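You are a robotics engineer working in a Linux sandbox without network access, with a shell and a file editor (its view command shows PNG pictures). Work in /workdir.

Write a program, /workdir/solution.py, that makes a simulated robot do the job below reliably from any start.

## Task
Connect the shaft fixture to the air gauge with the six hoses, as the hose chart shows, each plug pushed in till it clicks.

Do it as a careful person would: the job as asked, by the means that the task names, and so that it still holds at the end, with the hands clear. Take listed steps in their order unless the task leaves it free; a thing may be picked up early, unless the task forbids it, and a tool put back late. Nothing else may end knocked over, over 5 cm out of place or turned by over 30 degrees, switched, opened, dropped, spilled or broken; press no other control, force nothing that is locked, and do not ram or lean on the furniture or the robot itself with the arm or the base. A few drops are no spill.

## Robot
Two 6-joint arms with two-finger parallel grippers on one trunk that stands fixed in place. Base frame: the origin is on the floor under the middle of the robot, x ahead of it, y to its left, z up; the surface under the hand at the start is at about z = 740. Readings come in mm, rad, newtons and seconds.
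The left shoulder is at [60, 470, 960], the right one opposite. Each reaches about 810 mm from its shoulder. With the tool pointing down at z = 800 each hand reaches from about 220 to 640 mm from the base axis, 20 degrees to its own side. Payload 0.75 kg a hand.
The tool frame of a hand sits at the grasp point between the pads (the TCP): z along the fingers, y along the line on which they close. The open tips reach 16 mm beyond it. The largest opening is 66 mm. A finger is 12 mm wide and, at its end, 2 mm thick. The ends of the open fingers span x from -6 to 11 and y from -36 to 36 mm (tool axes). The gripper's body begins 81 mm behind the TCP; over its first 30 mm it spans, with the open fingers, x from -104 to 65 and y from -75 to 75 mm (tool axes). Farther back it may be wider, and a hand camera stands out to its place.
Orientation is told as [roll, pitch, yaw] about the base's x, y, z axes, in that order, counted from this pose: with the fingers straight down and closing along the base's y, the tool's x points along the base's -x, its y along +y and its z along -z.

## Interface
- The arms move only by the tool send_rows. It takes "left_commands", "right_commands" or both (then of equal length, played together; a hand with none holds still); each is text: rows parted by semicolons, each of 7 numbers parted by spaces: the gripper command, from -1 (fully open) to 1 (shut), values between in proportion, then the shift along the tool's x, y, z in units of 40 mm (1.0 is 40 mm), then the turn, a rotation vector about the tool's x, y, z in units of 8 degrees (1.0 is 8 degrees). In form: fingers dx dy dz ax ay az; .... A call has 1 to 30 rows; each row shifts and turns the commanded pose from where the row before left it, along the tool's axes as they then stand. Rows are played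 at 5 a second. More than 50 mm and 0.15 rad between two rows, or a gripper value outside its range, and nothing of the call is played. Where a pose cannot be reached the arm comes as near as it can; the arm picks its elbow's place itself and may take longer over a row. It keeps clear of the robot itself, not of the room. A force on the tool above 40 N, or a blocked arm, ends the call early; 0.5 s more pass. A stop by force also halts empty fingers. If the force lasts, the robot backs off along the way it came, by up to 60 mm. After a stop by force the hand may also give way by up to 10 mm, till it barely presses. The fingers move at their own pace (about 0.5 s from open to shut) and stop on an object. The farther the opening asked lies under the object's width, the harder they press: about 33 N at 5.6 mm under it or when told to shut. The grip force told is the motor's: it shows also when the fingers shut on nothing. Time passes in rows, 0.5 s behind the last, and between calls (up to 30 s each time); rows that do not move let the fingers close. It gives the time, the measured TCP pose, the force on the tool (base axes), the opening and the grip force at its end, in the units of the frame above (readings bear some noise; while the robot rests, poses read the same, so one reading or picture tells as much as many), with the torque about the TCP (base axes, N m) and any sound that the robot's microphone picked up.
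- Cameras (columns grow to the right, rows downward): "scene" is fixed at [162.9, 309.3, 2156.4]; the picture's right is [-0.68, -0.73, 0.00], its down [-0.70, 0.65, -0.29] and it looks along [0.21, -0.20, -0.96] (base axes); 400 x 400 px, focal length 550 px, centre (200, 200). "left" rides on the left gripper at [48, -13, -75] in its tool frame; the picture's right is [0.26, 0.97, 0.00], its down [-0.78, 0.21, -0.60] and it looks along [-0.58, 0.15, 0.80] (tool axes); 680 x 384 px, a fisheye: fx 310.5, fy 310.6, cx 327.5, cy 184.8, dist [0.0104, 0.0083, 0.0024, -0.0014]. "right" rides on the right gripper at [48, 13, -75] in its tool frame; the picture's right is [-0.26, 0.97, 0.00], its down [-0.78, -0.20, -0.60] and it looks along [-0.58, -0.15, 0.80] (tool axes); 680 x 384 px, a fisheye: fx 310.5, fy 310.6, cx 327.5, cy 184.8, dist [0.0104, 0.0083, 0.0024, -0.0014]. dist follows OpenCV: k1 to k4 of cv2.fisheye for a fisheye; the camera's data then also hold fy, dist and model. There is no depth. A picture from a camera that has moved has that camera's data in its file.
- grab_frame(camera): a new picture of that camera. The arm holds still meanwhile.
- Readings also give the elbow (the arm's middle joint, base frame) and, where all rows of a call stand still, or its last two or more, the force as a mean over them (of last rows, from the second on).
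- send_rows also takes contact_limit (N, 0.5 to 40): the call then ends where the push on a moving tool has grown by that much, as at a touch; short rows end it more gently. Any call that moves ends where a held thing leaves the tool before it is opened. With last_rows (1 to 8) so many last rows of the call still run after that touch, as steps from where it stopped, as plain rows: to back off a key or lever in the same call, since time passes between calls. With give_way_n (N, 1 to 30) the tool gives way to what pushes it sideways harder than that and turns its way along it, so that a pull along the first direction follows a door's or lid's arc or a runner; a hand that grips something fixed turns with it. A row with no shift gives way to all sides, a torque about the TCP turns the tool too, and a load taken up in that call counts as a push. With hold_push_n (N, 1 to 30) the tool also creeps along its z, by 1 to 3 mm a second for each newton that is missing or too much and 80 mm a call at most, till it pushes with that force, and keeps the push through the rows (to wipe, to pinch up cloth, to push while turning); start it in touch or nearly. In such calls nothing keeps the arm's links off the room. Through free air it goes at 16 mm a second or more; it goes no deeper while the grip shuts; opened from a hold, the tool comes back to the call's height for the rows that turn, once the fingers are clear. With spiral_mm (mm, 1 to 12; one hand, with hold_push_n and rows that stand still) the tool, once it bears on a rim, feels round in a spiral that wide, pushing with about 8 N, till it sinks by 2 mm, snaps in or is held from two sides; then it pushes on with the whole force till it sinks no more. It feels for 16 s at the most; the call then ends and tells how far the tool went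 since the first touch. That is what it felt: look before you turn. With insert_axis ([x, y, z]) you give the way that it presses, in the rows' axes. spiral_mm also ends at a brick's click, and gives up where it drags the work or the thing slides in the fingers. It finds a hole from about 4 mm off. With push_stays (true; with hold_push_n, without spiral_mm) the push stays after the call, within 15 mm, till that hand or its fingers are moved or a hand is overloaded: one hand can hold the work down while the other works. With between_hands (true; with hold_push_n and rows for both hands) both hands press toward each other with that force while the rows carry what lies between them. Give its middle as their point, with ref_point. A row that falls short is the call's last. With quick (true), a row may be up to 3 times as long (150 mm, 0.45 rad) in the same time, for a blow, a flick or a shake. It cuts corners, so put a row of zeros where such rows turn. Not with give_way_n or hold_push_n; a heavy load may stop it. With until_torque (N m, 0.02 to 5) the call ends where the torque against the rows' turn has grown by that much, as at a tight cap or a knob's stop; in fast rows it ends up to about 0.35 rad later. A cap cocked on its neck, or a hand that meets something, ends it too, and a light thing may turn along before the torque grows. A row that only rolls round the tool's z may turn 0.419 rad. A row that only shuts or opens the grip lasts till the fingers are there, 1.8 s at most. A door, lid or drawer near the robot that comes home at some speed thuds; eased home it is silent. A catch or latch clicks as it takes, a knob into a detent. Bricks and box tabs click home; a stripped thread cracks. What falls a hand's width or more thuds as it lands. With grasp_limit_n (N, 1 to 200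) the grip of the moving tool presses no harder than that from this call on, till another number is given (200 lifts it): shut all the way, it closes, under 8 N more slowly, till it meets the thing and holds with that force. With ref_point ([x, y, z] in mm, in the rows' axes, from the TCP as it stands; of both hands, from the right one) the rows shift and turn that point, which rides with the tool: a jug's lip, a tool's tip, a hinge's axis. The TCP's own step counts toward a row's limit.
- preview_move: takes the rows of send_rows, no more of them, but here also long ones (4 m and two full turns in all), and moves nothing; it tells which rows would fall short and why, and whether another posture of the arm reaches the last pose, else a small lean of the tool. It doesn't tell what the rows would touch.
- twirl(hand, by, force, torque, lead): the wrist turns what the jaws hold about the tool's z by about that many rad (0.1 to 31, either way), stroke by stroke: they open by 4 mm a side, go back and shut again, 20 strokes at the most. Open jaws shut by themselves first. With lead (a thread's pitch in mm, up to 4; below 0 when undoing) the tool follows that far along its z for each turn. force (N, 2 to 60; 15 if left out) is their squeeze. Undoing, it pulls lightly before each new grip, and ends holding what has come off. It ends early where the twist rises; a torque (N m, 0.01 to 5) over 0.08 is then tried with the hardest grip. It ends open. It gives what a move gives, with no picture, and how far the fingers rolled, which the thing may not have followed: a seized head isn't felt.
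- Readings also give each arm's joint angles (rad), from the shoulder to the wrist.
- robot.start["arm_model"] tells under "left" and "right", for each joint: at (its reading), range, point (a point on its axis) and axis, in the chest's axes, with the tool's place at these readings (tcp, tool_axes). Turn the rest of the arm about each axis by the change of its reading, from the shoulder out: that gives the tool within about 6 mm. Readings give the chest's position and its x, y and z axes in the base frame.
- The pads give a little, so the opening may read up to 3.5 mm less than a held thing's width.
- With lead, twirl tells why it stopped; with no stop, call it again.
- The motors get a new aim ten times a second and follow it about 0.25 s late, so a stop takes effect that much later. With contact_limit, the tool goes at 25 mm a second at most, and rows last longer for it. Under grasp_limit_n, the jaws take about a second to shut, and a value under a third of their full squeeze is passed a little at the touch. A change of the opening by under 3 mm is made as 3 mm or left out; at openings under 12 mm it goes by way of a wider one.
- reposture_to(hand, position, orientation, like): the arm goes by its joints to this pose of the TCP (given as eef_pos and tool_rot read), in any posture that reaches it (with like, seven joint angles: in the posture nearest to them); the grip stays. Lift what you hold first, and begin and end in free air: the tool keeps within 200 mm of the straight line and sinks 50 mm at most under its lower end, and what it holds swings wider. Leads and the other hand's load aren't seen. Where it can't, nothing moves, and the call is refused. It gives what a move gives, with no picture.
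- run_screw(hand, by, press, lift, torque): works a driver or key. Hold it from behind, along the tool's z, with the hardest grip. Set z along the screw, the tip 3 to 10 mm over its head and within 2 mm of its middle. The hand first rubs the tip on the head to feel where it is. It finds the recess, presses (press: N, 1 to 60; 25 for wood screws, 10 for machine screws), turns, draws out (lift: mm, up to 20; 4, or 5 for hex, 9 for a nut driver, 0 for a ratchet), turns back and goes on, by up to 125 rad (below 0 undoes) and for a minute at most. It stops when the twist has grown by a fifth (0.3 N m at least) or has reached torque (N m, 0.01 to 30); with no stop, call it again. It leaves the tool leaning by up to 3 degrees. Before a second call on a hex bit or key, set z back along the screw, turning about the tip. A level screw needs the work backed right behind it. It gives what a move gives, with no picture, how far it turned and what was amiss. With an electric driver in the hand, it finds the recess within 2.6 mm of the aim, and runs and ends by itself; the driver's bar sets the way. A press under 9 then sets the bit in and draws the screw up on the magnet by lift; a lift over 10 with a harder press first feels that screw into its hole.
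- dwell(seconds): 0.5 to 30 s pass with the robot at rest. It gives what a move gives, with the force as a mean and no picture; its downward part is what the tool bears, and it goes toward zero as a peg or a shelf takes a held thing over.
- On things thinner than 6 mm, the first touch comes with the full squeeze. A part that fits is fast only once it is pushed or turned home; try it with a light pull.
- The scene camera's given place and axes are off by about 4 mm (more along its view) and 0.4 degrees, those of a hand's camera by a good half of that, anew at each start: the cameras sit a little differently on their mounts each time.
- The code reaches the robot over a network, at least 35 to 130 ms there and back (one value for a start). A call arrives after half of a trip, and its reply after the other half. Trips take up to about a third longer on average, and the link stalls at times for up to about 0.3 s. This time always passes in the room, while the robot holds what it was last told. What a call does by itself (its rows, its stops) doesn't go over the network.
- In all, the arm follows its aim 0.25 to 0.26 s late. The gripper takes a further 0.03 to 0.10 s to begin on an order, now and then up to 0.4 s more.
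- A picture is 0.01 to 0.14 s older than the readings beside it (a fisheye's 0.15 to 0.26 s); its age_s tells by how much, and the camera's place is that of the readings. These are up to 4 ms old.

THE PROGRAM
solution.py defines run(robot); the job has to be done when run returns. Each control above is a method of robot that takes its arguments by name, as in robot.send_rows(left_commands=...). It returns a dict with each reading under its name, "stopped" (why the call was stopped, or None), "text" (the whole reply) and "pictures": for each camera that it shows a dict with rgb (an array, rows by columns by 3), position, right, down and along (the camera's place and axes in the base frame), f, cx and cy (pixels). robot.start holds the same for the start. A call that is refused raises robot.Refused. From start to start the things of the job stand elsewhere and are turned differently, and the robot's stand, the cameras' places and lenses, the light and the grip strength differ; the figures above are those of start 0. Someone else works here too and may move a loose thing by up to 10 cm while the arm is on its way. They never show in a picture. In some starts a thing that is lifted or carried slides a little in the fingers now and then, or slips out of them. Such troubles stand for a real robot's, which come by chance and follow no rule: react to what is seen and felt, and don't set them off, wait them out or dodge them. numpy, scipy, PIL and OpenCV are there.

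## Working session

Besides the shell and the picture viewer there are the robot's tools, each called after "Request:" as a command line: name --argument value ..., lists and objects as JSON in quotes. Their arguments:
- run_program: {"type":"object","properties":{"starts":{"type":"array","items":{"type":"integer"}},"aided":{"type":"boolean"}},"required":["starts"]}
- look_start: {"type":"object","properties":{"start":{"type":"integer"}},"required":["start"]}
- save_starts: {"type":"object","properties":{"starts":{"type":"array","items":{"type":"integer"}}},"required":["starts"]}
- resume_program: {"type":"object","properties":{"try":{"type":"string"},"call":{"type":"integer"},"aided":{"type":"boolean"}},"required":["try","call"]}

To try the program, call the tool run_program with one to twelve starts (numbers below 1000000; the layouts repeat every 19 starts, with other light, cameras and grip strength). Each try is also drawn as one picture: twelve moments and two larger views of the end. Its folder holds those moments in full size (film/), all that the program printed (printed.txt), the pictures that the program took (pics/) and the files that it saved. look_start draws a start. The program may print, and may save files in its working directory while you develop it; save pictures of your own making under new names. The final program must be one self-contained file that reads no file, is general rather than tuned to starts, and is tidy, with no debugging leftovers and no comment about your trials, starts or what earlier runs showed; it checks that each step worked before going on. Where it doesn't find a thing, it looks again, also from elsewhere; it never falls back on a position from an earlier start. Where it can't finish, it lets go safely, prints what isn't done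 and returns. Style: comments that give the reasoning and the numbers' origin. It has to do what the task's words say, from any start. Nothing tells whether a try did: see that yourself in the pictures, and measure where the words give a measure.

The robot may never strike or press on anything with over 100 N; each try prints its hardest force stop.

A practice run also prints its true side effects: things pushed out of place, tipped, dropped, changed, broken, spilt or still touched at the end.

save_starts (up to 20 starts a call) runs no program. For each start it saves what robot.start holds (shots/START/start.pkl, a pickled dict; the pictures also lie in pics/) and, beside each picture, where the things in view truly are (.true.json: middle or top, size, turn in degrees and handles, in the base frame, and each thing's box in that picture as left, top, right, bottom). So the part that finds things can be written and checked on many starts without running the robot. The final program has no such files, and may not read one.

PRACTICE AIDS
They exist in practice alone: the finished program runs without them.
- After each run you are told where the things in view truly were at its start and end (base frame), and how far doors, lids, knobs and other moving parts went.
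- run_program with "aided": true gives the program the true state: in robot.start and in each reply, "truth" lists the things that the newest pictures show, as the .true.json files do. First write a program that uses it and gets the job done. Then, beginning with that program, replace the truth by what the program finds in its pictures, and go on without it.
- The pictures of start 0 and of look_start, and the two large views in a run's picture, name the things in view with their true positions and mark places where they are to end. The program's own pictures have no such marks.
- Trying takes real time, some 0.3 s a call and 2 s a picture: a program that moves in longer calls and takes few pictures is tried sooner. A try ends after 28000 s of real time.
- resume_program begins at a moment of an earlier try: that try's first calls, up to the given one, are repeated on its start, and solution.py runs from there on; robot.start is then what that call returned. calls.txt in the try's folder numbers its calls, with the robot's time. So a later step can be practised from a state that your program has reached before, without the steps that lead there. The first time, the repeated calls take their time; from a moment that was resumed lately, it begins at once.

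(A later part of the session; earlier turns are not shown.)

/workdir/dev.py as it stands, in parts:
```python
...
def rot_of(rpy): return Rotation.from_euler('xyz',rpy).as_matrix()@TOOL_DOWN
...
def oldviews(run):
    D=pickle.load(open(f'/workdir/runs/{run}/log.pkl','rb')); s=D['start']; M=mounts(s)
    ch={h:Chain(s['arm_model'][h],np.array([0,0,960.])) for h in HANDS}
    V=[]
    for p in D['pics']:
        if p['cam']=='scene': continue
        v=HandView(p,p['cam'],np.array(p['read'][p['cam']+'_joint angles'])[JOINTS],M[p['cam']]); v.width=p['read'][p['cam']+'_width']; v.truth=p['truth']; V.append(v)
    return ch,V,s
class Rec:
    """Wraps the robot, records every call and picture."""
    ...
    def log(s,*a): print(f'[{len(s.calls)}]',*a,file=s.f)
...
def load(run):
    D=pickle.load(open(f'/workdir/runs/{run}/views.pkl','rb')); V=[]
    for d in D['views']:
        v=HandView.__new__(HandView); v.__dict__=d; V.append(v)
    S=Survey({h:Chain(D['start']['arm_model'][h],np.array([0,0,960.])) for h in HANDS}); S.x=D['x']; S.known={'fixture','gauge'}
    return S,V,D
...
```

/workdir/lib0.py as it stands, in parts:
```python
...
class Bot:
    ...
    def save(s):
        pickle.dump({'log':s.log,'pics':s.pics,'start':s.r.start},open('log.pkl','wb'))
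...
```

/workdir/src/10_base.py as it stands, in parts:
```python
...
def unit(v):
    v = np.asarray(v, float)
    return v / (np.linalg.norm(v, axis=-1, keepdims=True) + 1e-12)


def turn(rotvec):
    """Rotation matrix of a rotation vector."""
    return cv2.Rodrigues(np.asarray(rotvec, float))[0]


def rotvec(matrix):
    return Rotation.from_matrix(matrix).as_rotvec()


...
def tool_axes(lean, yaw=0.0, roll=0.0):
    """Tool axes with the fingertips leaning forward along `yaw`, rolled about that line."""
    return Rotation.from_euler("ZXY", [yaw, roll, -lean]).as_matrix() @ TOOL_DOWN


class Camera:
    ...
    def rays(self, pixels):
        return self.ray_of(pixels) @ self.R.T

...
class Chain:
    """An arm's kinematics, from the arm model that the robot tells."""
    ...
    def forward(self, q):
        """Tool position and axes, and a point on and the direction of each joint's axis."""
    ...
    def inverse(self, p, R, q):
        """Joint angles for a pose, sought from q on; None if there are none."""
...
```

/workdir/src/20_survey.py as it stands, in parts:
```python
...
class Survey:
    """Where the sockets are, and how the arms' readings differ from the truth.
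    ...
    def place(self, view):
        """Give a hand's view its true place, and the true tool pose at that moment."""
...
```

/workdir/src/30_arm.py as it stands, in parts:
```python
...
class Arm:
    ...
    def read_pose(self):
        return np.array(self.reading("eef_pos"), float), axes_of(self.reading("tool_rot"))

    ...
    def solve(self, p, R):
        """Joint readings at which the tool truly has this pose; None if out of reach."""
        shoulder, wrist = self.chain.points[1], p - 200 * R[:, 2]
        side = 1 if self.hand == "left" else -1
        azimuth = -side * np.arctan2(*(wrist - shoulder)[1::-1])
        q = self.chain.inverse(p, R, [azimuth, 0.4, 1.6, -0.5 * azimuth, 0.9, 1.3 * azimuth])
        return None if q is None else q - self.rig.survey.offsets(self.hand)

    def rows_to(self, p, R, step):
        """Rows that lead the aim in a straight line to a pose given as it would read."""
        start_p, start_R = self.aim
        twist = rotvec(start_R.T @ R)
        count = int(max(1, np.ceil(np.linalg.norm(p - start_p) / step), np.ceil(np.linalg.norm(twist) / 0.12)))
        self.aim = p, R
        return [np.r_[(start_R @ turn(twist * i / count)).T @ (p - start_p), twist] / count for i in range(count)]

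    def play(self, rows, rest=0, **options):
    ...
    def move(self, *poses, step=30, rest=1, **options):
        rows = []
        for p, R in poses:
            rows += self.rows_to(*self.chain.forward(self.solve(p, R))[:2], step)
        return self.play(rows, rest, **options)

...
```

```bash
cd /workdir; cat > t7.py <<'E'
from dev import *
from PIL import Image
import cv2
img=np.full((900,1800,3),255,np.uint8); row=0
for run in ('003_start0','003_start11'):
    D=pickle.load(open(f'runs/{run}/log.pkl','rb')); s=D['start']
    for h in HANDS:
        ch=Chain(s['arm_model'][h],np.array([0,0,960.])); X=[];dq=[];Q=[];prev=None
        for r in D['log']:
            if r['cmd'][0]!=h: continue
            q0=np.array(r[h+'_joint angles'])[JOINTS]
            qr=ch.inverse(np.array(r[h+'_eef_pos'],float),rot_of(r[h+'_tool_rot']),q0); qc=ch.inverse(r['cmd'][1],r['cmd'][2],q0)
            if prev is not None and np.abs(qc-prev).max()>0.03: X.append(qc-qr); dq.append(qc-prev); Q.append(qr)
            prev=qc
        X=np.array(X)*1000; dq=np.array(dq); Q=np.array(Q)
        print(run,h)
        for j in range(6):
            m=np.abs(dq[:,j])>0.03
            a=X[m&(dq[:,j]>0),j]; b=X[m&(dq[:,j]<0),j]
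            print('  j',j+1,'+: %.1f sd %.1f   -: %.1f sd %.1f'%(np.median(a),a.std(),np.median(b),b.std()))
            ox,oy=j*300+150,row*225+112
            cv2.line(img,(ox-140,oy),(ox+140,oy),(200,200,200)); cv2.line(img,(ox,oy-100),(ox,oy+100),(200,200,200))
            for d,x in zip(dq[:,j],X[:,j]): cv2.circle(img,(int(ox+np.clip(d*250,-140,140)),int(oy-x*4)),2,(0,0,200),-1)
        row+=1
cv2.imwrite('v/a.png',img)
E
python t7.py
```

```text
003_start0 left
  j 1 +: 2.5 sd 2.7   -: -4.8 sd 3.1
  j 2 +: 6.4 sd 4.0   -: -11.3 sd 4.4
  j 3 +: 6.3 sd 3.4   -: -5.4 sd 7.6
  j 4 +: 0.9 sd 5.7   -: -2.8 sd 5.9
  j 5 +: -2.0 sd 5.3   -: -1.5 sd 4.6
  j 6 +: 1.3 sd 6.2   -: -4.7 sd 6.4
003_start0 right
  j 1 +: 2.2 sd 2.0   -: -5.1 sd 2.3
  j 2 +: 3.8 sd 5.4   -: -14.8 sd 5.7
  j 3 +: 6.3 sd 6.6   -: -6.1 sd 10.0
  j 4 +: 0.8 sd 9.1   -: -2.6 sd 9.2
  j 5 +: 1.8 sd 8.6   -: -0.7 sd 4.8
  j 6 +: 2.3 sd 7.6   -: -2.8 sd 8.7
003_start11 left
  j 1 +: 4.3 sd 2.1   -: -5.2 sd 3.0
  j 2 +: 5.8 sd 4.2   -: -11.5 sd 3.4
  j 3 +: 8.0 sd 3.3   -: -7.6 sd 7.4
  j 4 +: 1.7 sd 6.1   -: -0.7 sd 6.7
  j 5 +: 1.9 sd 5.6   -: -1.1 sd 3.8
  j 6 +: 2.7 sd 7.6   -: -5.7 sd 4.9
003_start11 right
  j 1 +: 1.3 sd 1.9   -: -3.9 sd 2.2
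  j 2 +: 4.6 sd 2.7   -: -15.5 sd 5.1
  j 3 +: 9.2 sd 4.3   -: -7.4 sd 5.0
  j 4 +: 3.4 sd 5.2   -: 2.3 sd 7.2
  j 5 +: 0.2 sd 4.0   -: -1.3 sd 4.2
  j 6 +: 2.6 sd 5.8   -: -2.0 sd 6.7
```

View /workdir/v/a.png

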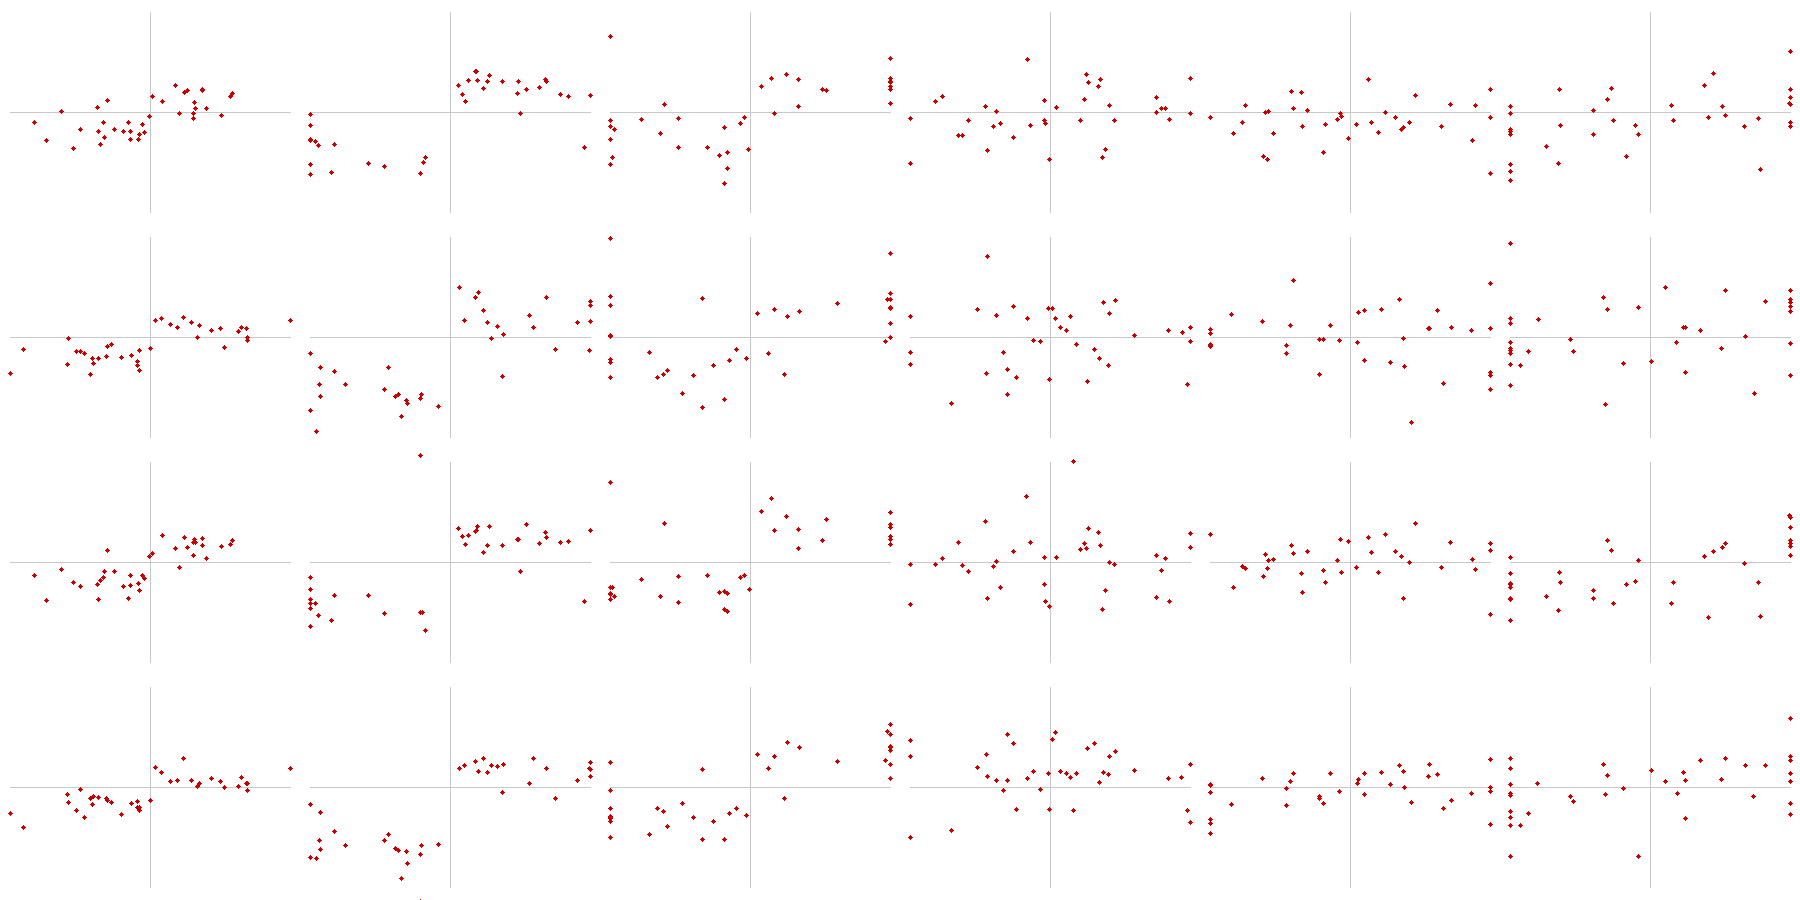

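```bash
cd /workdir; cat > t8.py <<'E'
from dev import *
for run in ('003_start0','003_start11'):
    D=pickle.load(open(f'runs/{run}/log.pkl','rb')); s=D['start']
    for h in HANDS:
        ch=Chain(s['arm_model'][h],np.array([0,0,960.])); Z=[];prev=None
        p0=np.array(s[h+'_eef_pos'])
        for r in D['log']:
            if r['cmd'][0]!=h: continue
            q0=np.array(r[h+'_joint angles'])[JOINTS]
            qr=ch.inverse(np.array(r[h+'_eef_pos'],float),rot_of(r[h+'_tool_rot']),q0); qc=ch.inverse(r['cmd'][1],r['cmd'][2],q0)
            if prev is not None and np.abs(qc-ch.inverse(*prev,q0)).max()>0.03:
                qb=ch.inverse(r['cmd'][1]+0.1*(prev[0]-r['cmd'][1]),r['cmd'][2]@turn(0.1*rotvec(r['cmd'][2].T@prev[1])),q0)
                p,R,pts,ax=ch.forward(qr); J=np.vstack([np.cross(ax,p-pts).T,ax.T]); Ji=np.linalg.inv(J)
                A=np.eye(6); A[:3,3:]=np.cross(np.eye(3),p-p0).T
                F=np.array(r[h+'_mean force']); T=np.array(r[h+'_wrist_torque']); tau=-(J[:3].T@F/1000+J[3:].T@T)
                Z.append((qc-qr,np.tanh((qc-qb)/0.003),Ji@A,tau,q0-qr))
            prev=r['cmd'][1:]
        X=np.array([z[0] for z in Z]); sg=np.array([z[1] for z in Z]); A=np.array([z[2] for z in Z]); tau=np.array([z[3] for z in Z])
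        for use in (0,1):
            M=np.concatenate([sg[:,:,None]*np.eye(6),np.ones_like(sg)[:,:,None]*np.eye(6),-A*use],2)
            x=np.linalg.lstsq(M.reshape(-1,18),X.ravel(),rcond=None)[0]
            print(run,h,'f',x[:6]*1000,'g',x[6:12]*1000,'off',x[12:15],x[15:]*1000,'res',(X-M@x).std(0)*1000)
        print('  start rpy',s[h+'_tool_rot'],'corr X,tau',[round(np.corrcoef(X[:,j],tau[:,j])[0,1],2) for j in range(6)],'q-qr',np.array([z[4] for z in Z]).std(0)*1000)
E
python t8.py
```

```text
003_start0 left f [3.45 7.52 6.31 1.52 0.86 2.96] g [-0.72 -2.56  0.95 -0.88 -2.4  -1.67] off [0. 0. 0.] [0. 0. 0.] res [2.95 4.89 5.84 5.81 4.83 6.36]
003_start0 left f [3.24 8.16 7.91 2.17 0.87 3.97] g [ -0.43 -19.24  -6.5   -3.44   1.86   1.66] off [ 0.64 -0.8   9.18] [-15.94 -15.99   3.2 ] res [2.73 4.46 4.11 3.3  3.77 5.52]
  start rpy [0.017, 0.014, -0.004] corr X,tau [np.float64(0.51), np.float64(0.55), np.float64(0.58), np.float64(0.06), np.float64(0.42), np.float64(0.34)] q-qr [0.72 0.74 1.19 1.26 1.05 1.01]
003_start0 right f [3.63 9.03 5.43 0.36 0.13 2.26] g [-1.53 -5.98  1.42 -1.46 -0.58  0.86] off [0. 0. 0.] [0. 0. 0.] res [2.25 6.56 8.02 9.06 7.08 8.  ]
003_start0 right f [3.32 9.5  7.86 1.64 1.94 3.85] g [ -2.02 -20.17 -17.63  -3.37   2.08  -1.81] off [ 0.62  0.76 10.41] [ 22.44 -21.7    1.53] res [2.34 5.84 5.8  6.09 4.94 6.51]
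  start rpy [-0.016, 0.014, 0.004] corr X,tau [np.float64(0.54), np.float64(0.51), np.float64(0.44), np.float64(0.32), np.float64(0.34), np.float64(0.27)] q-qr [0.71 0.6  1.07 1.77 1.45 2.  ]
003_start11 left f [4.44 7.91 6.87 0.02 0.88 3.99] g [-0.31 -3.36  2.34 -0.36 -0.01 -2.05] off [0. 0. 0.] [0. 0. 0.] res [2.63 4.63 6.14 6.46 4.63 5.8 ]
003_start11 left f [4.4  8.34 8.5  1.21 0.98 5.38] g [ -0.33 -21.49  -5.55  -1.52   2.72  -0.2 ] off [-0.18  0.23 10.4 ] [-19.06 -16.56   2.3 ] res [2.11 4.08 4.77 3.34 3.95 4.32]
  start rpy [0.019, 0.016, -0.004] corr X,tau [np.float64(0.57), np.float64(0.45), np.float64(0.65), np.float64(0.0), np.float64(0.39), np.float64(0.52)] q-qr [0.77 0.63 1.06 1.18 1.02 1.39]
003_start11 right f [3.24 9.25 7.78 1.24 1.88 3.58] g [-1.33 -6.32  1.84  2.64 -1.3  -0.22] off [0. 0. 0.] [0. 0. 0.] res [2.15 5.42 4.6  6.34 3.86 5.9 ]
003_start11 right f [3.27 9.4  8.51 2.49 2.56 4.89] g [ -1.75 -15.3   -5.97  -1.36  -0.95  -0.33] off [0.35 0.3  5.64] [ 11.26 -13.09   1.58] res [2.09 5.38 4.4  4.52 3.47 5.19]
  start rpy [-0.016, 0.017, 0.003] corr X,tau [np.float64(0.45), np.float64(0.31), np.float64(0.84), np.float64(-0.06), np.float64(0.01), np.float64(0.44)] q-qr [0.8  0.83 1.23 1.27 1.1  1.37]
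```

```bash
cd /workdir; cat > solution.py <<'E'
import sys; sys.path.insert(0,'/workdir')
from dev import *
D=np.radians
def run(robot):
    robot=Rec(robot); rig=Rig(robot); L=rig.arms['left']; log=robot.log; out=[]
    L.aim=(L.aim[0]+[0,0,10],TOOL_DOWN)
    for p,a in (((480,100,800),(25,0,0)),((400,250,790),(25,-20,0))):
        p=np.array(p,float); R=tool_axes(*D(a)); L.move((p,R),rest=2); q0=L.solve(p,R)
        for x in list(range(0,30,3))+list(range(30,-30,-3))+list(range(-30,16,3)):
            q=q0+x/1000*np.array([0.6,1,1,1,1,1])
            r=L.play(L.rows_to(*L.chain.forward(q)[:2],30),0)
            out.append(np.r_[q-q0,L.q-q0,L.chain.inverse(*L.read_pose(),L.q)-q0,r['clock']])
    np.save('stair.npy',np.array(out))
E
```

```text
(no output)
```

Request:
run_program --starts '[3]'

```text
start 3: the program ran to its end; ended at 83 s after 94 calls; force stops 0; side effects: none; picture: runs/010_start3/film.png
truly, at the start (base frame, mm): red air hose middle [309.0, 53.0, 743.0]; red hose plug middle [436.0, 86.0, 747.0], turned -169.0 degrees; red hose plug middle [439.0, 30.0, 747.0], turned 178.0 degrees; blue air hose middle [317.0, -95.0, 746.0]; blue hose plug middle [435.0, -146.0, 747.0], turned -98.0 degrees; blue hose plug middle [411.0, -194.0, 747.0], turned -139.0 degrees; yellow air hose middle [320.0, 311.0, 743.0]; yellow hose plug middle [443.0, 264.0, 747.0], turned 148.0 degrees; yellow hose plug middle [413.0, 217.0, 747.0], turned 146.0 degrees; green air hose middle [352.0, -399.0, 743.0]; green hose plug middle [481.0, -370.0, 747.0], turned -171.0 degrees; green hose plug middle [481.0, -426.0, 747.0], turned 174.0 degrees; black air hose middle [329.0, -53.0, 744.0]; black hose plug middle [453.0, -7.0, 747.0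], turned 110.0 degrees; black hose plug middle [461.0, -62.0, 747.0], turned 102.0 degrees; white air hose middle [288.0, -267.0, 743.0]
truly, at the end (base frame, mm): red air hose middle [306.0, 53.0, 743.0]; red hose plug middle [431.0, 93.0, 747.0], turned -160.0 degrees; red hose plug middle [439.0, 30.0, 747.0], turned -179.0 degrees; blue air hose middle [317.0, -95.0, 746.0]; blue hose plug middle [435.0, -146.0, 747.0], turned -98.0 degrees; blue hose plug middle [411.0, -194.0, 747.0], turned -139.0 degrees; yellow air hose middle [320.0, 311.0, 743.0]; yellow hose plug middle [443.0, 264.0, 747.0], turned 148.0 degrees; yellow hose plug middle [413.0, 217.0, 747.0], turned 146.0 degrees; green air hose middle [352.0, -399.0, 743.0]; green hose plug middle [481.0, -370.0, 747.0], turned -171.0 degrees; green hose plug middle [481.0, -426.0, 747.0], turned 174.0 degrees; black air hose middle [329.0, -53.0, 744.0]; black hose plug middle [453.0, -7.0, 747.0], turned 110.0 degrees; black hose plug middle [461.0, -62.0, 747.0], turned 102.0 degrees; white air hose middle [288.0, -267.0, 743.0]
```

```bash
cd /workdir; cat > t9.py <<'E'
import numpy as np,cv2,glob
a=np.load(sorted(glob.glob('runs/*/stair.npy'))[-1]); n=len(a)//2; print(np.diff(a[:5,-1]))
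img=np.full((700,1980,3),255,np.uint8)
for k in range(2):
    b=a[k*n:(k+1)*n]*1000
    for j in range(6):
        ox,oy=j*330+165,k*350+175
        cv2.line(img,(ox-150,oy+150),(ox+150,oy-150),(200,200,200))
        for c,col in ((6,(0,0,220)),(12,(220,0,0))):
            P=np.c_[ox+b[:,j]*4,oy-b[:,c+j]*4].astype(np.int32); cv2.polylines(img,[P],False,col)
            for p in P: cv2.circle(img,tuple(map(int,p)),2,col,-1)
cv2.imwrite('v/a.png',img)
E
python t9.py
```

```text
[0.8 0.9 0.8 0.8]
```

View /workdir/v/a.png

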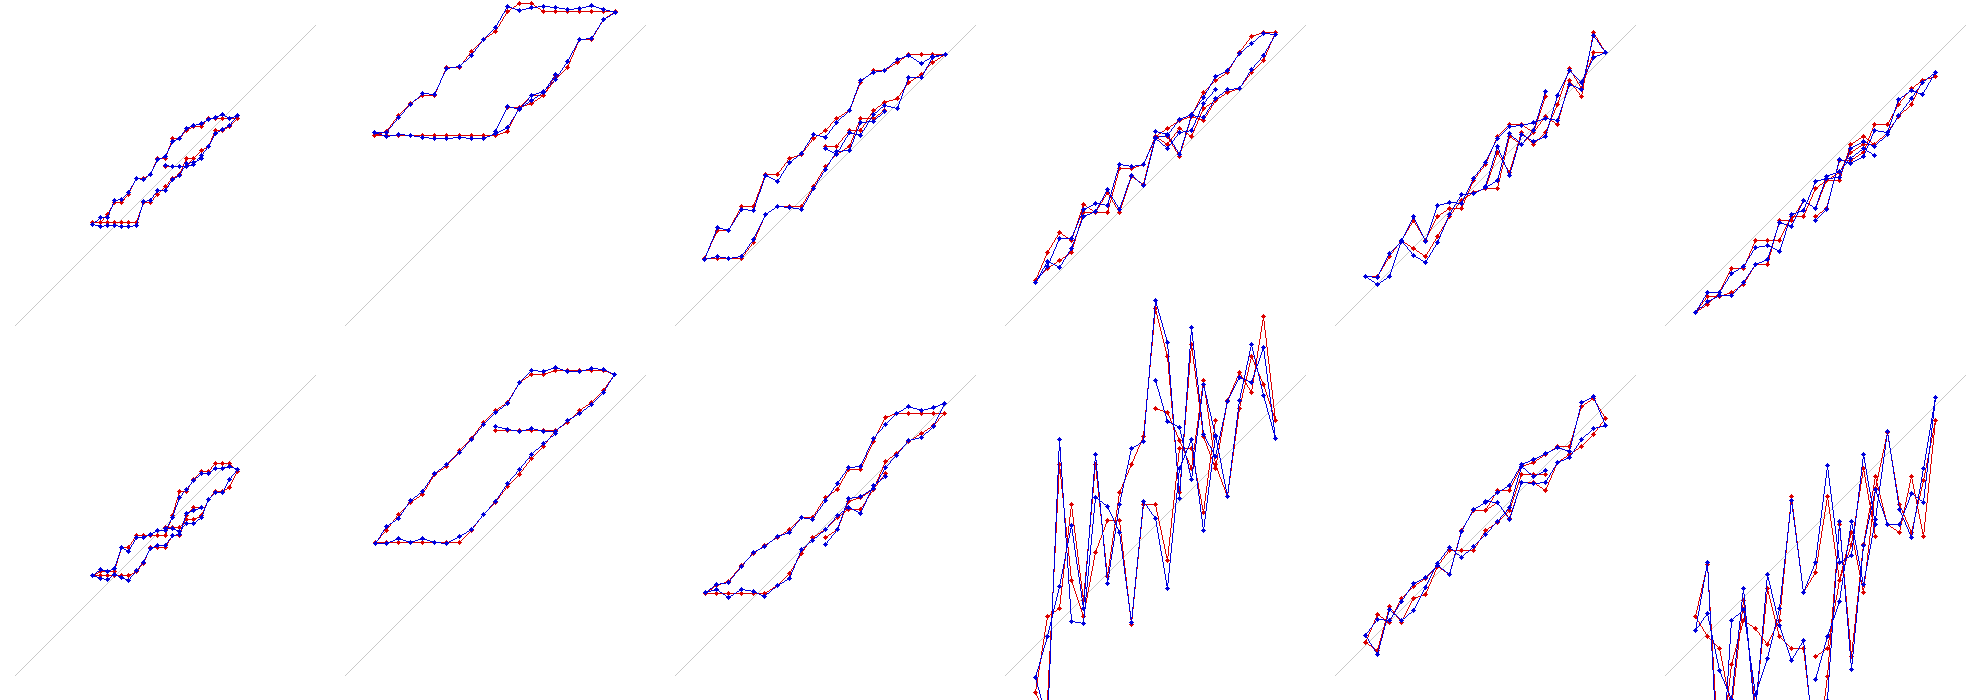

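```bash
cd /workdir; cat > t10.py <<'E'
from dev import *
a=np.load('runs/010_start3/stair.npy'); n=len(a)//2
s=pickle.load(open('shots/3/start.pkl','rb')); ch=Chain(s['arm_model']['left'],np.array([0,0,960.]))
S=Survey({'left':ch}); A=Arm.__new__(Arm); A.chain=ch; A.hand='left'; A.rig=type('R',(),{'survey':S})
np.set_printoptions(precision=1)
for k,(p,an) in enumerate((((480,100,800),(25,0,0)),((400,250,790),(25,-20,0)))):
    q0=A.solve(np.array(p,float),tool_axes(*np.radians(an))); b=a[k*n:(k+1)*n]
    for i in range(10,30):
        pa,Ra,_,_=ch.forward(q0+b[i,:6]); pm,Rm,_,_=ch.forward(q0+b[i,12:18])
        e=lambda R:Rotation.from_matrix(R@TOOL_DOWN).as_euler('xyz')*1000
        print(pa,e(Ra),'meas',pm,e(Rm),' diff',e(Rm)-e(Ra),' round',np.round(e(Ra),-1)-e(Ra))
    print()
E
python t10.py
```

```text
[457.1 108.1 772.4] [  45.9 -366.7   19.4] meas [456.2 110.8 766.4] [  54. -356.   19.]  diff [ 8.1 10.7 -0.4]  round [ 4.1 -3.3  0.6]
[459.4 107.3 775.1] [  41.1 -373.4   17.4] meas [456.1 111.8 766.1] [  59. -354.   17.]  diff [17.9 19.4 -0.4]  round [-1.1  3.4  2.6]
[461.7 106.4 777.7] [  36.4 -380.3   15.4] meas [457.4 108.8 766.4] [  49. -361.   10.]  diff [12.6 19.3 -5.4]  round [3.6 0.3 4.6]
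[464.1 105.5 780.5] [  31.6 -387.1   13.4] meas [457.5 109.9 766.3] [  54. -361.    4.]  diff [22.4 26.1 -9.4]  round [-1.6 -2.9 -3.4]
[466.4 104.7 783.2] [  27.  -394.    11.4] meas [459.2 108.3 767.2] [  49. -368.   -4.]  diff [ 22.   26.  -15.4]  round [ 3.   4.  -1.4]
[468.7 103.9 785.9] [  22.4 -401.     9.4] meas [460.3 108.3 767.7] [  50. -370.   -7.]  diff [ 27.6  31.  -16.4]  round [-2.4  1.   0.6]
[470.9 103.1 788.7] [  17.8 -408.     7.5] meas [461.3 108.4 768.1] [  51. -374.   -9.]  diff [ 33.2  34.  -16.5]  round [ 2.2 -2.   2.5]
[473.2 102.3 791.5] [  13.3 -415.     5.6] meas [462.6 108.3 768.9] [  52. -378.  -13.]  diff [ 38.7  37.  -18.6]  round [-3.3 -5.   4.4]
[475.5 101.5 794.3] [   8.8 -422.1    3.7] meas [465.5 107.2 771.5] [  49. -384.  -17.]  diff [ 40.2  38.1 -20.7]  round [ 1.2  2.1 -3.7]
[477.7 100.7 797.1] [   4.4 -429.2    1.8] meas [467.1 106.5 772.1] [  47. -389.  -19.]  diff [ 42.6  40.2 -20.8]  round [-4.4 -0.8 -1.8]
[480. 100. 800.] [  -0.  -436.3    0. ] meas [470.5 105.2 776.3] [  35. -398.  -14.]  diff [ 35.   38.3 -14. ]  round [ 0.  -3.7 -0. ]
[482.2  99.3 802.9] [  -4.3 -443.5   -1.8] meas [472.1 105.  778.1] [  37. -405.  -26.]  diff [ 41.3  38.5 -24.2]  round [4.3 3.5 1.8]
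[484.5  98.6 805.8] [  -8.6 -450.7   -3.6] meas [475.6 103.6 782. ] [  25. -414.  -21.]  diff [ 33.6  36.7 -17.4]  round [-1.4  0.7  3.6]
[486.7  97.9 808.7] [ -12.8 -458.    -5.4] meas [476.9 103.2 784.2] [  25. -417.  -28.]  diff [ 37.8  41.  -22.6]  round [ 2.8 -2.  -4.6]
[488.9  97.2 811.6] [ -17.  -465.3   -7.2] meas [479.2 102.3 786.4] [  26. -427.  -33.]  diff [ 43.   38.3 -25.8]  round [-3.  -4.7 -2.8]
[491.1  96.6 814.6] [ -21.2 -472.6   -8.9] meas [481.5 101.7 789.8] [  14. -434.  -28.]  diff [ 35.2  38.6 -19.1]  round [ 1.2  2.6 -1.1]
[493.3  95.9 817.5] [ -25.2 -480.   -10.6] meas [483.8 101.4 792.2] [  16. -438.  -30.]  diff [ 41.2  42.  -19.4]  round [-4.8  0.   0.6]
[495.5  95.3 820.5] [ -29.3 -487.4  -12.3] meas [485.5 100.5 794.3] [  14. -447.  -37.]  diff [ 43.3  40.4 -24.7]  round [-0.7 -2.6  2.3]
[497.6  94.7 823.5] [ -33.3 -494.9  -14. ] meas [488.8 100.1 797.8] [   7. -454.  -35.]  diff [ 40.3  40.9 -21. ]  round [3.3 4.9 4. ]
[499.8  94.1 826.6] [ -37.2 -502.3  -15.7] meas [490.2  99.1 800.3] [   4. -463.  -40.]  diff [ 41.2  39.3 -24.3]  round [-2.8  2.3 -4.3]

[378.4 260.3 769.5] [  14.6 -355.9 -310.3] meas [378.6 261.8 766.9] [  17. -353. -314.]  diff [ 2.4  3.  -3.7]  round [-4.6 -4.1  0.3]
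[380.6 259.2 771.5] [  12.8 -363.9 -314.1] meas [377.2 262.4 766. ] [  21. -344. -319.]  diff [ 8.2 19.9 -4.9]  round [-2.8  3.9  4.1]
[382.7 258.1 773.5] [  11.  -371.9 -317.9] meas [378.  262.2 766.3] [  23. -347. -325.]  diff [12.  24.9 -7.1]  round [-1.   1.9 -2.1]
[384.9 257.1 775.5] [   9.3 -379.9 -321.8] meas [378.5 260.2 766.8] [  16. -354. -332.]  diff [  6.6  25.9 -10.2]  round [ 0.7 -0.1  1.8]
[387.1 256.  777.5] [   7.8 -387.9 -325.6] meas [379.5 260.3 767.2] [  19. -356. -337.]  diff [ 11.2  31.9 -11.4]  round [ 2.2 -2.1 -4.4]
[389.3 255.  779.5] [   6.2 -395.9 -329.5] meas [381.  259.6 767.7] [  21. -361. -342.]  diff [ 14.8  34.9 -12.5]  round [ 3.8 -4.1 -0.5]
[391.4 254.  781.6] [   4.8 -404.  -333.4] meas [382.6 258.8 768.8] [  21. -365. -349.]  diff [ 16.2  39.  -15.6]  round [-4.8  4.   3.4]
[393.6 253.  783.6] [   3.5 -412.  -337.3] meas [384.7 257.  770. ] [  16. -368. -351.]  diff [ 12.5  44.  -13.7]  round [-3.5  2.  -2.7]
[395.7 252.  785.7] [   2.2 -420.1 -341.2] meas [387.5 257.  771.9] [  19. -381. -354.]  diff [ 16.8  39.1 -12.8]  round [-2.2  0.1  1.2]
[397.9 251.  787.9] [   1.1 -428.2 -345.1] meas [389.5 256.  774.5] [  12. -385. -355.]  diff [10.9 43.2 -9.9]  round [-1.1 -1.8 -4.9]
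[400. 250. 790.] [  -0.  -436.3 -349.1] meas [391.8 255.2 776.3] [  10. -391. -359.]  diff [10.  45.3 -9.9]  round [ 0.  -3.7 -0.9]
[402.1 249.  792.2] [  -1.  -444.5 -353. ] meas [395.3 253.9 779.1] [  12. -405. -360.]  diff [13.  39.5 -7. ]  round [1.  4.5 3. ]
[404.2 248.1 794.3] [  -1.9 -452.6 -357.1] meas [396.3 252.9 780.8] [  10. -412. -366.]  diff [11.9 40.6 -8.9]  round [ 1.9  2.6 -2.9]
[406.3 247.2 796.5] [  -2.7 -460.8 -361.1] meas [399.4 250.1 783.8] [   4. -428. -370.]  diff [ 6.7 32.8 -8.9]  round [2.7 0.8 1.1]
[408.4 246.2 798.8] [  -3.4 -468.9 -365.1] meas [400.6 250.2 785.3] [  10. -433. -377.]  diff [ 13.4  35.9 -11.9]  round [ 3.4 -1.1 -4.9]
[410.5 245.3 801. ] [  -4.  -477.1 -369.2] meas [401.7 249.5 786.6] [   5. -435. -379.]  diff [ 9.  42.1 -9.8]  round [ 4.  -2.9 -0.8]
[412.6 244.4 803.3] [  -4.5 -485.3 -373.4] meas [403.9 248.6 789.3] [   9. -447. -384.]  diff [ 13.5  38.3 -10.7]  round [ 4.5 -4.7  3.4]
[414.6 243.6 805.5] [  -5.  -493.5 -377.5] meas [406.3 248.2 791.2] [   5. -453. -386.]  diff [ 9.9 40.5 -8.5]  round [ 5.   3.5 -2.5]
[416.7 242.7 807.8] [  -5.3 -501.7 -381.7] meas [409.1 246.4 794.4] [   5. -466. -393.]  diff [ 10.3  35.7 -11.3]  round [-4.7  1.7  1.7]
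[418.7 241.8 810.1] [  -5.5 -510.  -385.9] meas [409.8 246.1 795.5] [   5. -470. -391.]  diff [10.5 40.  -5.1]  round [-4.5 -0.  -4.1]
```

```bash
cd /workdir; cat > t10.py <<'E'
from dev import *
a=np.load('runs/010_start3/stair.npy'); n=len(a)//2
s=pickle.load(open('shots/3/start.pkl','rb')); ch=Chain(s['arm_model']['left'],np.array([0,0,960.]))
S=Survey({'left':ch}); A=Arm.__new__(Arm); A.chain=ch; A.hand='left'; A.rig=type('R',(),{'survey':S})
np.set_printoptions(precision=1)
for k,(p,an) in enumerate((((480,100,800),(25,0,0)),((400,250,790),(25,-20,0)))):
    q0=A.solve(np.array(p,float),tool_axes(*np.radians(an))); b=a[k*n:(k+1)*n]; T={}
    for i in range(n):
        # wrist error as a turn of the tool, with the three big joints taken as commanded
        qa=q0+b[i,:6]; qm=np.r_[qa[:3],(q0+b[i,6:12])[3:]]
        pa,Ra,_,_=ch.forward(qa); pm,Rm,_,_=ch.forward(qm)
        T.setdefault(round(b[i,1]*1000),[]).append(Ra.T@rotvec(Rm@Ra.T)*1000)
    for x in sorted(T): print(x,*T[x])
    print()
E
python t10.py
```

```text
-30 [-3.   4.2  1.7]
-27 [ 0.9  5.2 -0.3] [1.5 1.9 0.7]
-24 [-0.3  7.3 -1.8] [2.1 0.9 4.4]
-21 [-2.7  4.8 -1.1] [-3.6  2.9  7.2]
-18 [-2.7  9.3 -2.5] [3. 5. 3.]
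-15 [ 2.9  2.8 -2.8] [6.6 1.  3.2]
-12 [-0.6  2.2  2.4] [5.3 3.1 4.8]
-9 [ 2.6  6.7 -0.4] [ 1.2 -0.9  2.6]
-6 [ 4.4  3.6 -1.2] [2.  3.2 1.2]
-3 [0.2 4.1 3.3] [ 1.5 -0.3  2.9]
0 [5.9 4.5 3.4] [ 0.5  7.  -3.6] [5.9 4.5 1.4]
3 [-0.4  5.2  6.6] [-3.5  8.1 -1.9] [7.2 0.1 1. ]
6 [ 4.6 -3.2  3.3] [-3.8  7.5  1.9] [-1.6  5.   1.3]
9 [0.2 4.2 1.3] [-1.6  5.  -2.7] [ 1.5 -0.3  2.9]
12 [ 4.5 -0.9  5.2] [ 3.8  4.8 -3.8] [2.6 2.3 1. ]
15 [ 5.1  0.5 -0.2] [2.9 5.3 1.2] [-3.1  4.1  4.8]
18 [1.1 1.4 3.5] [7.1 2.6 1.9]
21 [-4.9  2.6  2.9] [ 0.4  7.2 -0.5]
24 [2.7 0.  1.2] [ 7.1  5.  -1.2]
27 [-2.8  2.4  2.2] [-5.4  9.  -2.7]
30 [1.1 3.8 1.4]

-30 [-1.8 -1.1  4.6]
-27 [-3.1  3.6 -3.1] [ 0.9 -5.6  4.5]
-24 [0.6 0.2 3.8] [1.9 7.6 1.4]
-21 [1.1 5.3 0.2] [ 3.3 -1.2  6.9]
-18 [-2.2  1.6  1.8] [-0.3 -0.9 10.7]
-15 [2.4 5.3 2.3] [ 2.7 -0.4  2.9]
-12 [-1.4  1.   4.8] [0.3 3.  5. ]
-9 [4.6 0.3 2.1] [-0.8  3.2  5. ]
-6 [-0.9  6.2  4.2] [-2.1 -3.   5.4]
-3 [-1.9  8.1  3.3] [ 3.5 -0.9  6. ]
0 [1.  6.8 4.4] [ 4.4 10.6  7.9] [ 1.7 -0.1  6.9]
3 [1.2 5.6 9.3] [0.8 9.8 2.6] [ 0.3 -3.3  7.6]
6 [ 5.3 -0.4  5.1] [-1.8  2.   3.8] [3.5 0.6 7.1]
9 [-0.6  1.9  5.9] [0.5 9.5 6.6] [-1.5  4.   4. ]
12 [4.2 3.1 5.3] [-1.5  4.   7. ] [-1.7 -1.   6.6]
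15 [ 4.9 -3.9  5.8] [-2.2  1.5  3.8] [3.3 0.4 7.1]
18 [ 0.4 -3.3  5.5] [0.5 3.3 5.1]
21 [ 3.7 -0.7  8. ] [3.4 2.1 6.2]
24 [5.9 0.4 8.2] [-3.2  5.1  3. ]
27 [ 4.5 -1.3  8. ] [-0.1  7.4  5.5]
30 [ 2.1 -2.7  7.7]
```

```bash
cd /workdir; cat > t11.py <<'E'
from dev import *
ch,V,s=oldviews('003_start0')
L=[v for v in V if v.hand=='left']
print([round(v.width,1) for v in L[-8:]])
out=[]
for v in (L[-7],L[-5],L[-2]):
    a=(255*(v.rgb/255.)**0.5).astype(np.uint8)[...,::-1]; a=cv2.resize(a,None,fx=2,fy=2,interpolation=cv2.INTER_CUBIC)
    for x in range(0,680,40):
        cv2.putText(a,str(x),(2*x,10),0,0.4,(0,255,0))
        for y in range(0,384,40): cv2.circle(a,(2*x,2*y),1,(0,255,0),-1); cv2.putText(a,str(y),(0,2*y),0,0.4,(0,255,0))
    out.append(a)
cv2.imwrite('v/a.png',np.vstack(out[1:]))
E
python t11.py
```

```text
[66.1, 66.1, 50.1, 33.0, 23.0, 15.1, 5.9, 0.0]
```

View /workdir/v/a.png

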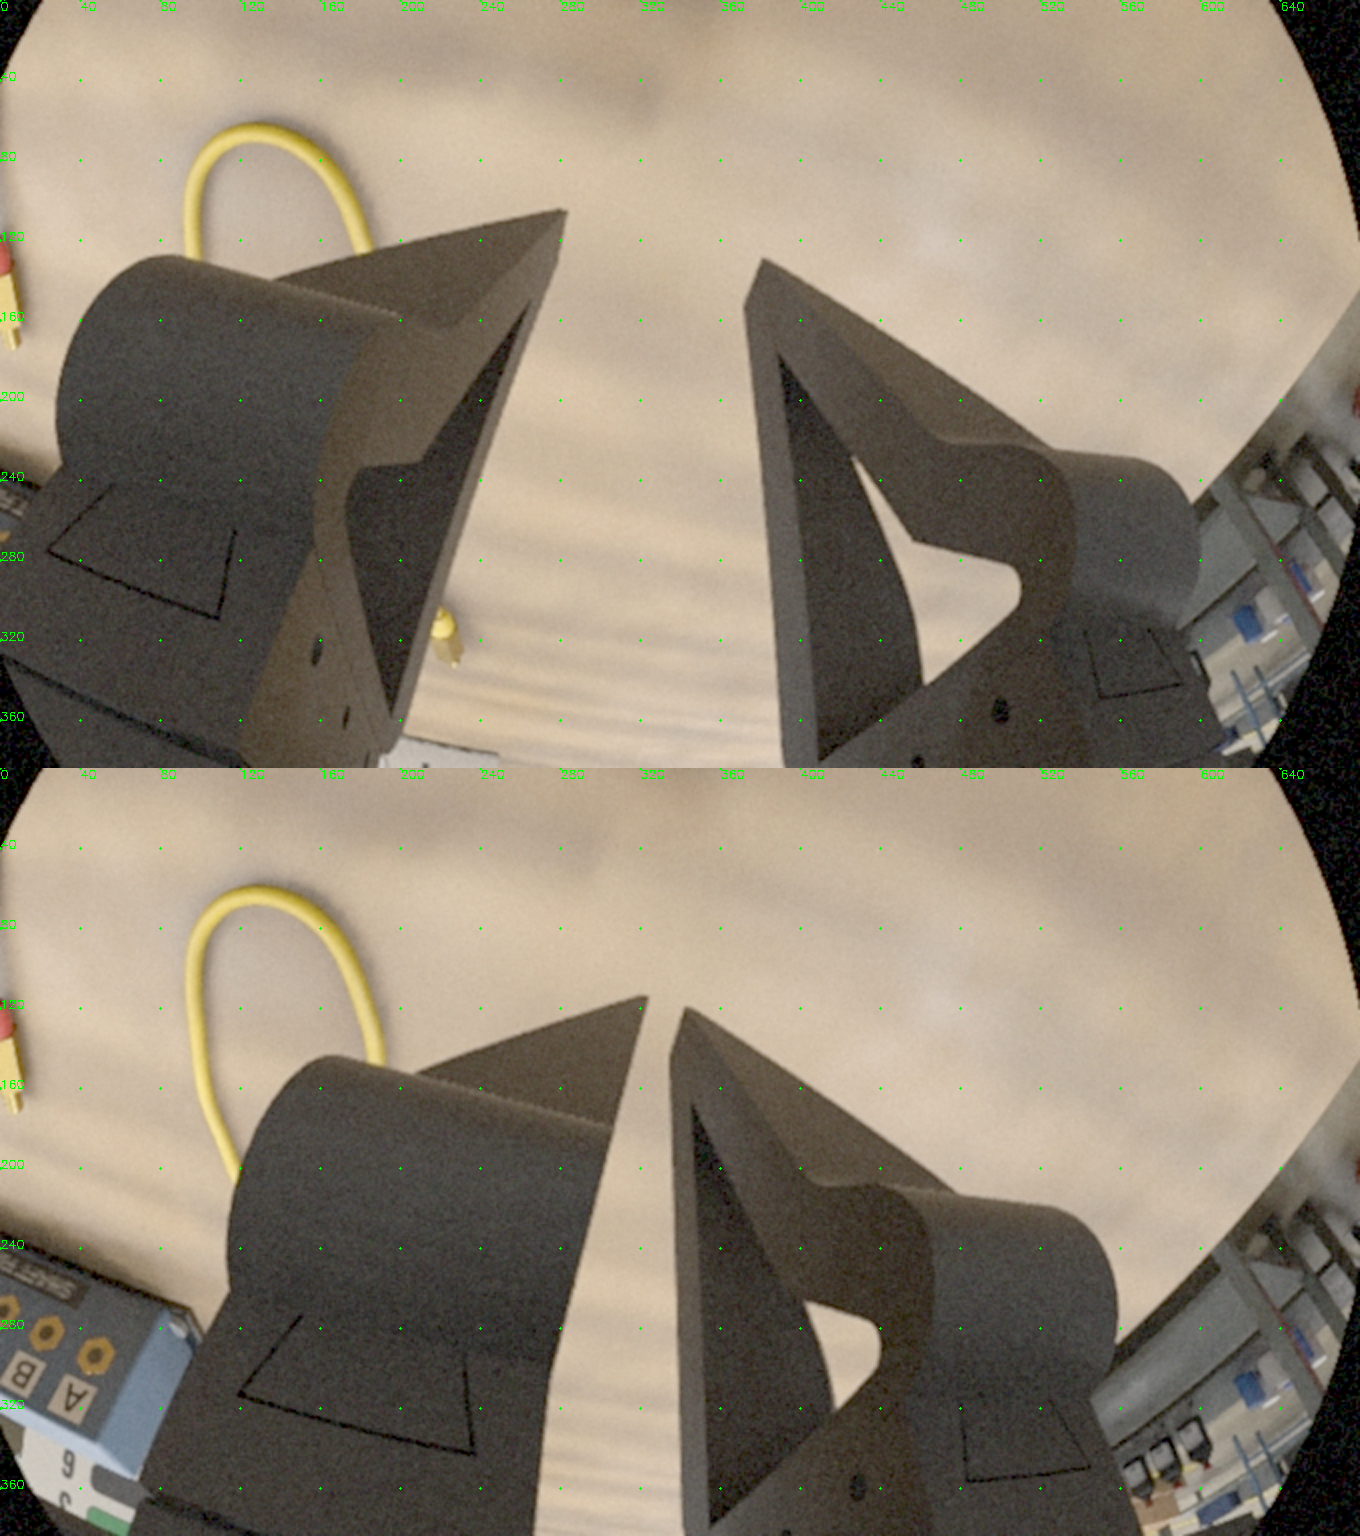

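```bash
cd /workdir; cat > t12.py <<'E'
from dev import *
ch,V,s=oldviews('003_start0'); S=Survey(ch); S.x=pickle.load(open('v/x_003_start0.pkl','rb')); print(S.x[:24])
L=[v for v in V if v.hand=='left']; a,b=S.place(L[-5]),S.place(L[-2])
def tr(v,px): return v.tool_R.T@(v.p-v.tool_p), v.rays(np.array(px)/2)@v.tool_R
for px in ((763,258),(744,305),(783,766),(945,441),(1015,445),(1075,530),(1055,625),(1088,765),(778,350),(818,762)):
    o,d=tr(a,px); print(px,o+d*(a.width/2-o[1])/d[1])
for n,sg,pa,pb in (('tip',1,(763,258),(685,1007-768)),('tipfront',1,(744,305),(669,1055-768)),('tipL',-1,(567,209),(648,995-768)),('knuckle out',1,(1135,459),(1045,1207-768)),('kn2',1,(1198,545),(1117,1310-768)),('knL',-1,(170,255),(333,1055-768)),('knL2',-1,(56,410),(227,1245-768)),('mark',-1,(217,618),(474,1453-768)),('mark2',-1,(47,551),(238,1393-768))):
    o,d=tr(a,pa); o2,d2=tr(b,pb); o=o-[0,sg*a.width/2,0]; o2=o2-[0,sg*b.width/2,0]
    t=np.linalg.lstsq(np.c_[d,-d2],o2-o,rcond=None)[0]; print(n,o+d*t[0],o2+d2*t[1])
# outer rear edge: intersect planes
def pl(v,sg,p1,p2):
    o,d=tr(v,p1); _,e=tr(v,p2); n=unit(np.cross(d,e)); return n,n@(o-[0,sg*v.width/2,0])
n1,c1=pl(a,1,(770,262),(1050,449)); n2,c2=pl(a,-1,(560,210),(275,279)); n2=n2*[1,-1,1]
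for z in (16,0,-20,-40): print(z,np.linalg.solve(np.array([n1,n2,[0,0,1]]),[c1,c2,z]))
E
python t12.py
```

```text
[ 0.02  0.   -0.   -0.02 -0.03  0.02 -0.02 -0.03 -3.99 -0.01 -0.   -0.   -0.02  0.   -0.01  0.02  0.05  0.04 -2.91  1.18 -0.05  0.   -0.    0.  ]
(763, 258) [ 9.5  16.5  12.77]
(744, 305) [ 0.07 16.5  12.99]
(783, 766) [-10.31  16.5  -58.64]
(945, 441) [ 24.68  16.5  -46.08]
(1015, 445) [ 29.93  16.5  -52.  ]
(1075, 530) [ 30.72  16.5  -59.85]
(1055, 625) [ 26.63  16.5  -63.53]
(1088, 765) [ 25.32  16.5  -71.68]
(778, 350) [ 6.1  16.5  -8.67]
(818, 762) [ -3.09  16.5  -60.61]
tip [ 8.62  0.66 14.82] [ 8.48  0.66 14.76]
tipfront [-0.85  0.56 14.72] [-0.82  0.56 14.73]
tipL [ 8.16  0.42 16.56] [ 8.23  0.42 16.59]
knuckle out [ 26.23  24.15 -45.11] [ 26.2   24.15 -45.13]
kn2 [ 25.28  27.79 -54.84] [ 25.08  27.79 -55.07]
knL [ 25.93 -25.03 -44.95] [ 25.99 -25.03 -44.91]
knL2 [ 22.42 -26.03 -58.13] [ 22.09 -26.05 -58.62]
mark [ 19.16 -10.75 -65.28] [ 19.16 -10.75 -65.26]
mark2 [ 18.4  -23.4  -65.02] [ 18.42 -23.4  -64.98]
16 [ 8.8  -1.15 16.  ]
0 [12.08  5.8   0.  ]
-20 [ 16.18  14.48 -20.  ]
-40 [ 20.29  23.17 -40.  ]
```

```bash
cd /workdir; mkdir -p old; cp -r src old/src1; cp dev.py old/dev1.py
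python - <<'E'
import pickle,numpy as np
np.set_printoptions(precision=4,suppress=True)
s=pickle.load(open('shots/3/start.pkl','rb'))
for h in ('left','right'):
    print(s['arm_model'][h])
print([k for k in s]); print({k:v for k,v in s['pictures']['left'].items() if k!='rgb'})
E
cat runs/006_start0/calls.txt | tail -3; python -c "import scipy,PIL;print(scipy.__version__,PIL.__version__)"
```

```text
{'at': [0.92834, 0.40195, 0.0, 1.11404, 0.00157, 1.65091, 0.9231], 'range': [[-3.05433, 3.05433], [-1.81514, 1.22173], [0.0, 0.0], [0.03491, 3.10669], [-3.05433, 3.05433], [-1.8326, 2.19911], [-3.05433, 3.05433]], 'point': [[60.0, 470.0, -48.1], [60.0, 470.0, 0.0], [60.0, 470.0, 0.0], [163.1, 332.1, 252.8], [282.8, 172.3, 263.7], [342.6, 92.3, 269.2], [340.9, 94.3, 164.5]], 'axis': [[0.0, 0.0, -1.0], [0.8007, 0.5991, 0.0], [0.0, 0.0, 0.0], [0.8007, 0.5991, 0.0], [-0.5982, 0.7995, -0.0547], [0.8007, 0.599, -0.0016], [0.0165, -0.0194, 0.9997]], 'slides': [False, False, False, False, False, False, False], 'tcp': [339.4, 96.2, 69.5], 'tool_axes': [[-0.9999, 0.0044, 0.0158], [0.0047, 0.9998, 0.0193], [-0.0157, 0.0194, -0.9997]]}
{'at': [0.86656, 0.06283, 0.0, 1.45456, -0.00035, 1.64602, 0.86307], 'range': [[-3.05433, 3.05433], [-1.81514, 1.22173], [0.0, 0.0], [0.03491, 3.10669], [-3.05433, 3.05433], [-1.8326, 2.19911], [-3.05433, 3.05433]], 'point': [[60.0, -470.0, -48.0], [60.0, -470.0, 0.0], [60.0, -470.0, 0.0], [110.7, -410.3, 295.7], [240.0, -258.1, 306.3], [304.6, -182.0, 311.7], [303.2, -183.8, 207.0]], 'axis': [[0.0, 0.0, 1.0], [-0.7621, 0.6474, 0.0], [0.0, 0.0, 0.0], [-0.7621, 0.6474, 0.0], [0.6465, 0.7611, 0.0534], [-0.7621, 0.6474, -0.0004], [-0.0139, -0.0169, -0.9998]], 'slides': [False, False, False, False, False, False, False], 'tcp': [301.9, -185.4, 112.0], 'tool_axes':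 [[-0.9999, -0.0025, 0.0132], [-0.0028, 0.9999, -0.0169], [-0.0131, -0.0169, -0.9998]]}
['stopped', 'text', 'clock', 'left_eef_pos', 'left_tool_rot', 'left_force', 'left_wrist_torque', 'left_width', 'left_gripper_force', 'left_joint angles', 'left_elbow', 'right_eef_pos', 'right_tool_rot', 'right_force', 'right_wrist_torque', 'right_width', 'right_gripper_force', 'right_joint angles', 'right_elbow', 'chest position', 'chest axes', 'pictures', 'arm_model']
{'position': array([ 292.4,   82.4, 1103.5]), 'right': array([-0.2504,  0.9679,  0.0227]), 'down': array([0.7858, 0.1895, 0.5887]), 'along': array([ 0.5654,  0.1653, -0.8081]), 'f': 310.5, 'cx': 327.5, 'cy': 184.8, 'fy': 310.6, 'dist': array([ 0.0104,  0.0083,  0.0024, -0.0014]), 'model': 'fisheye', 'age_s': 0.223}
57 62.4 s send_rows
58 63.7 s send_rows
59 63.8 s grab_frame
1.16.1 12.3.0
```

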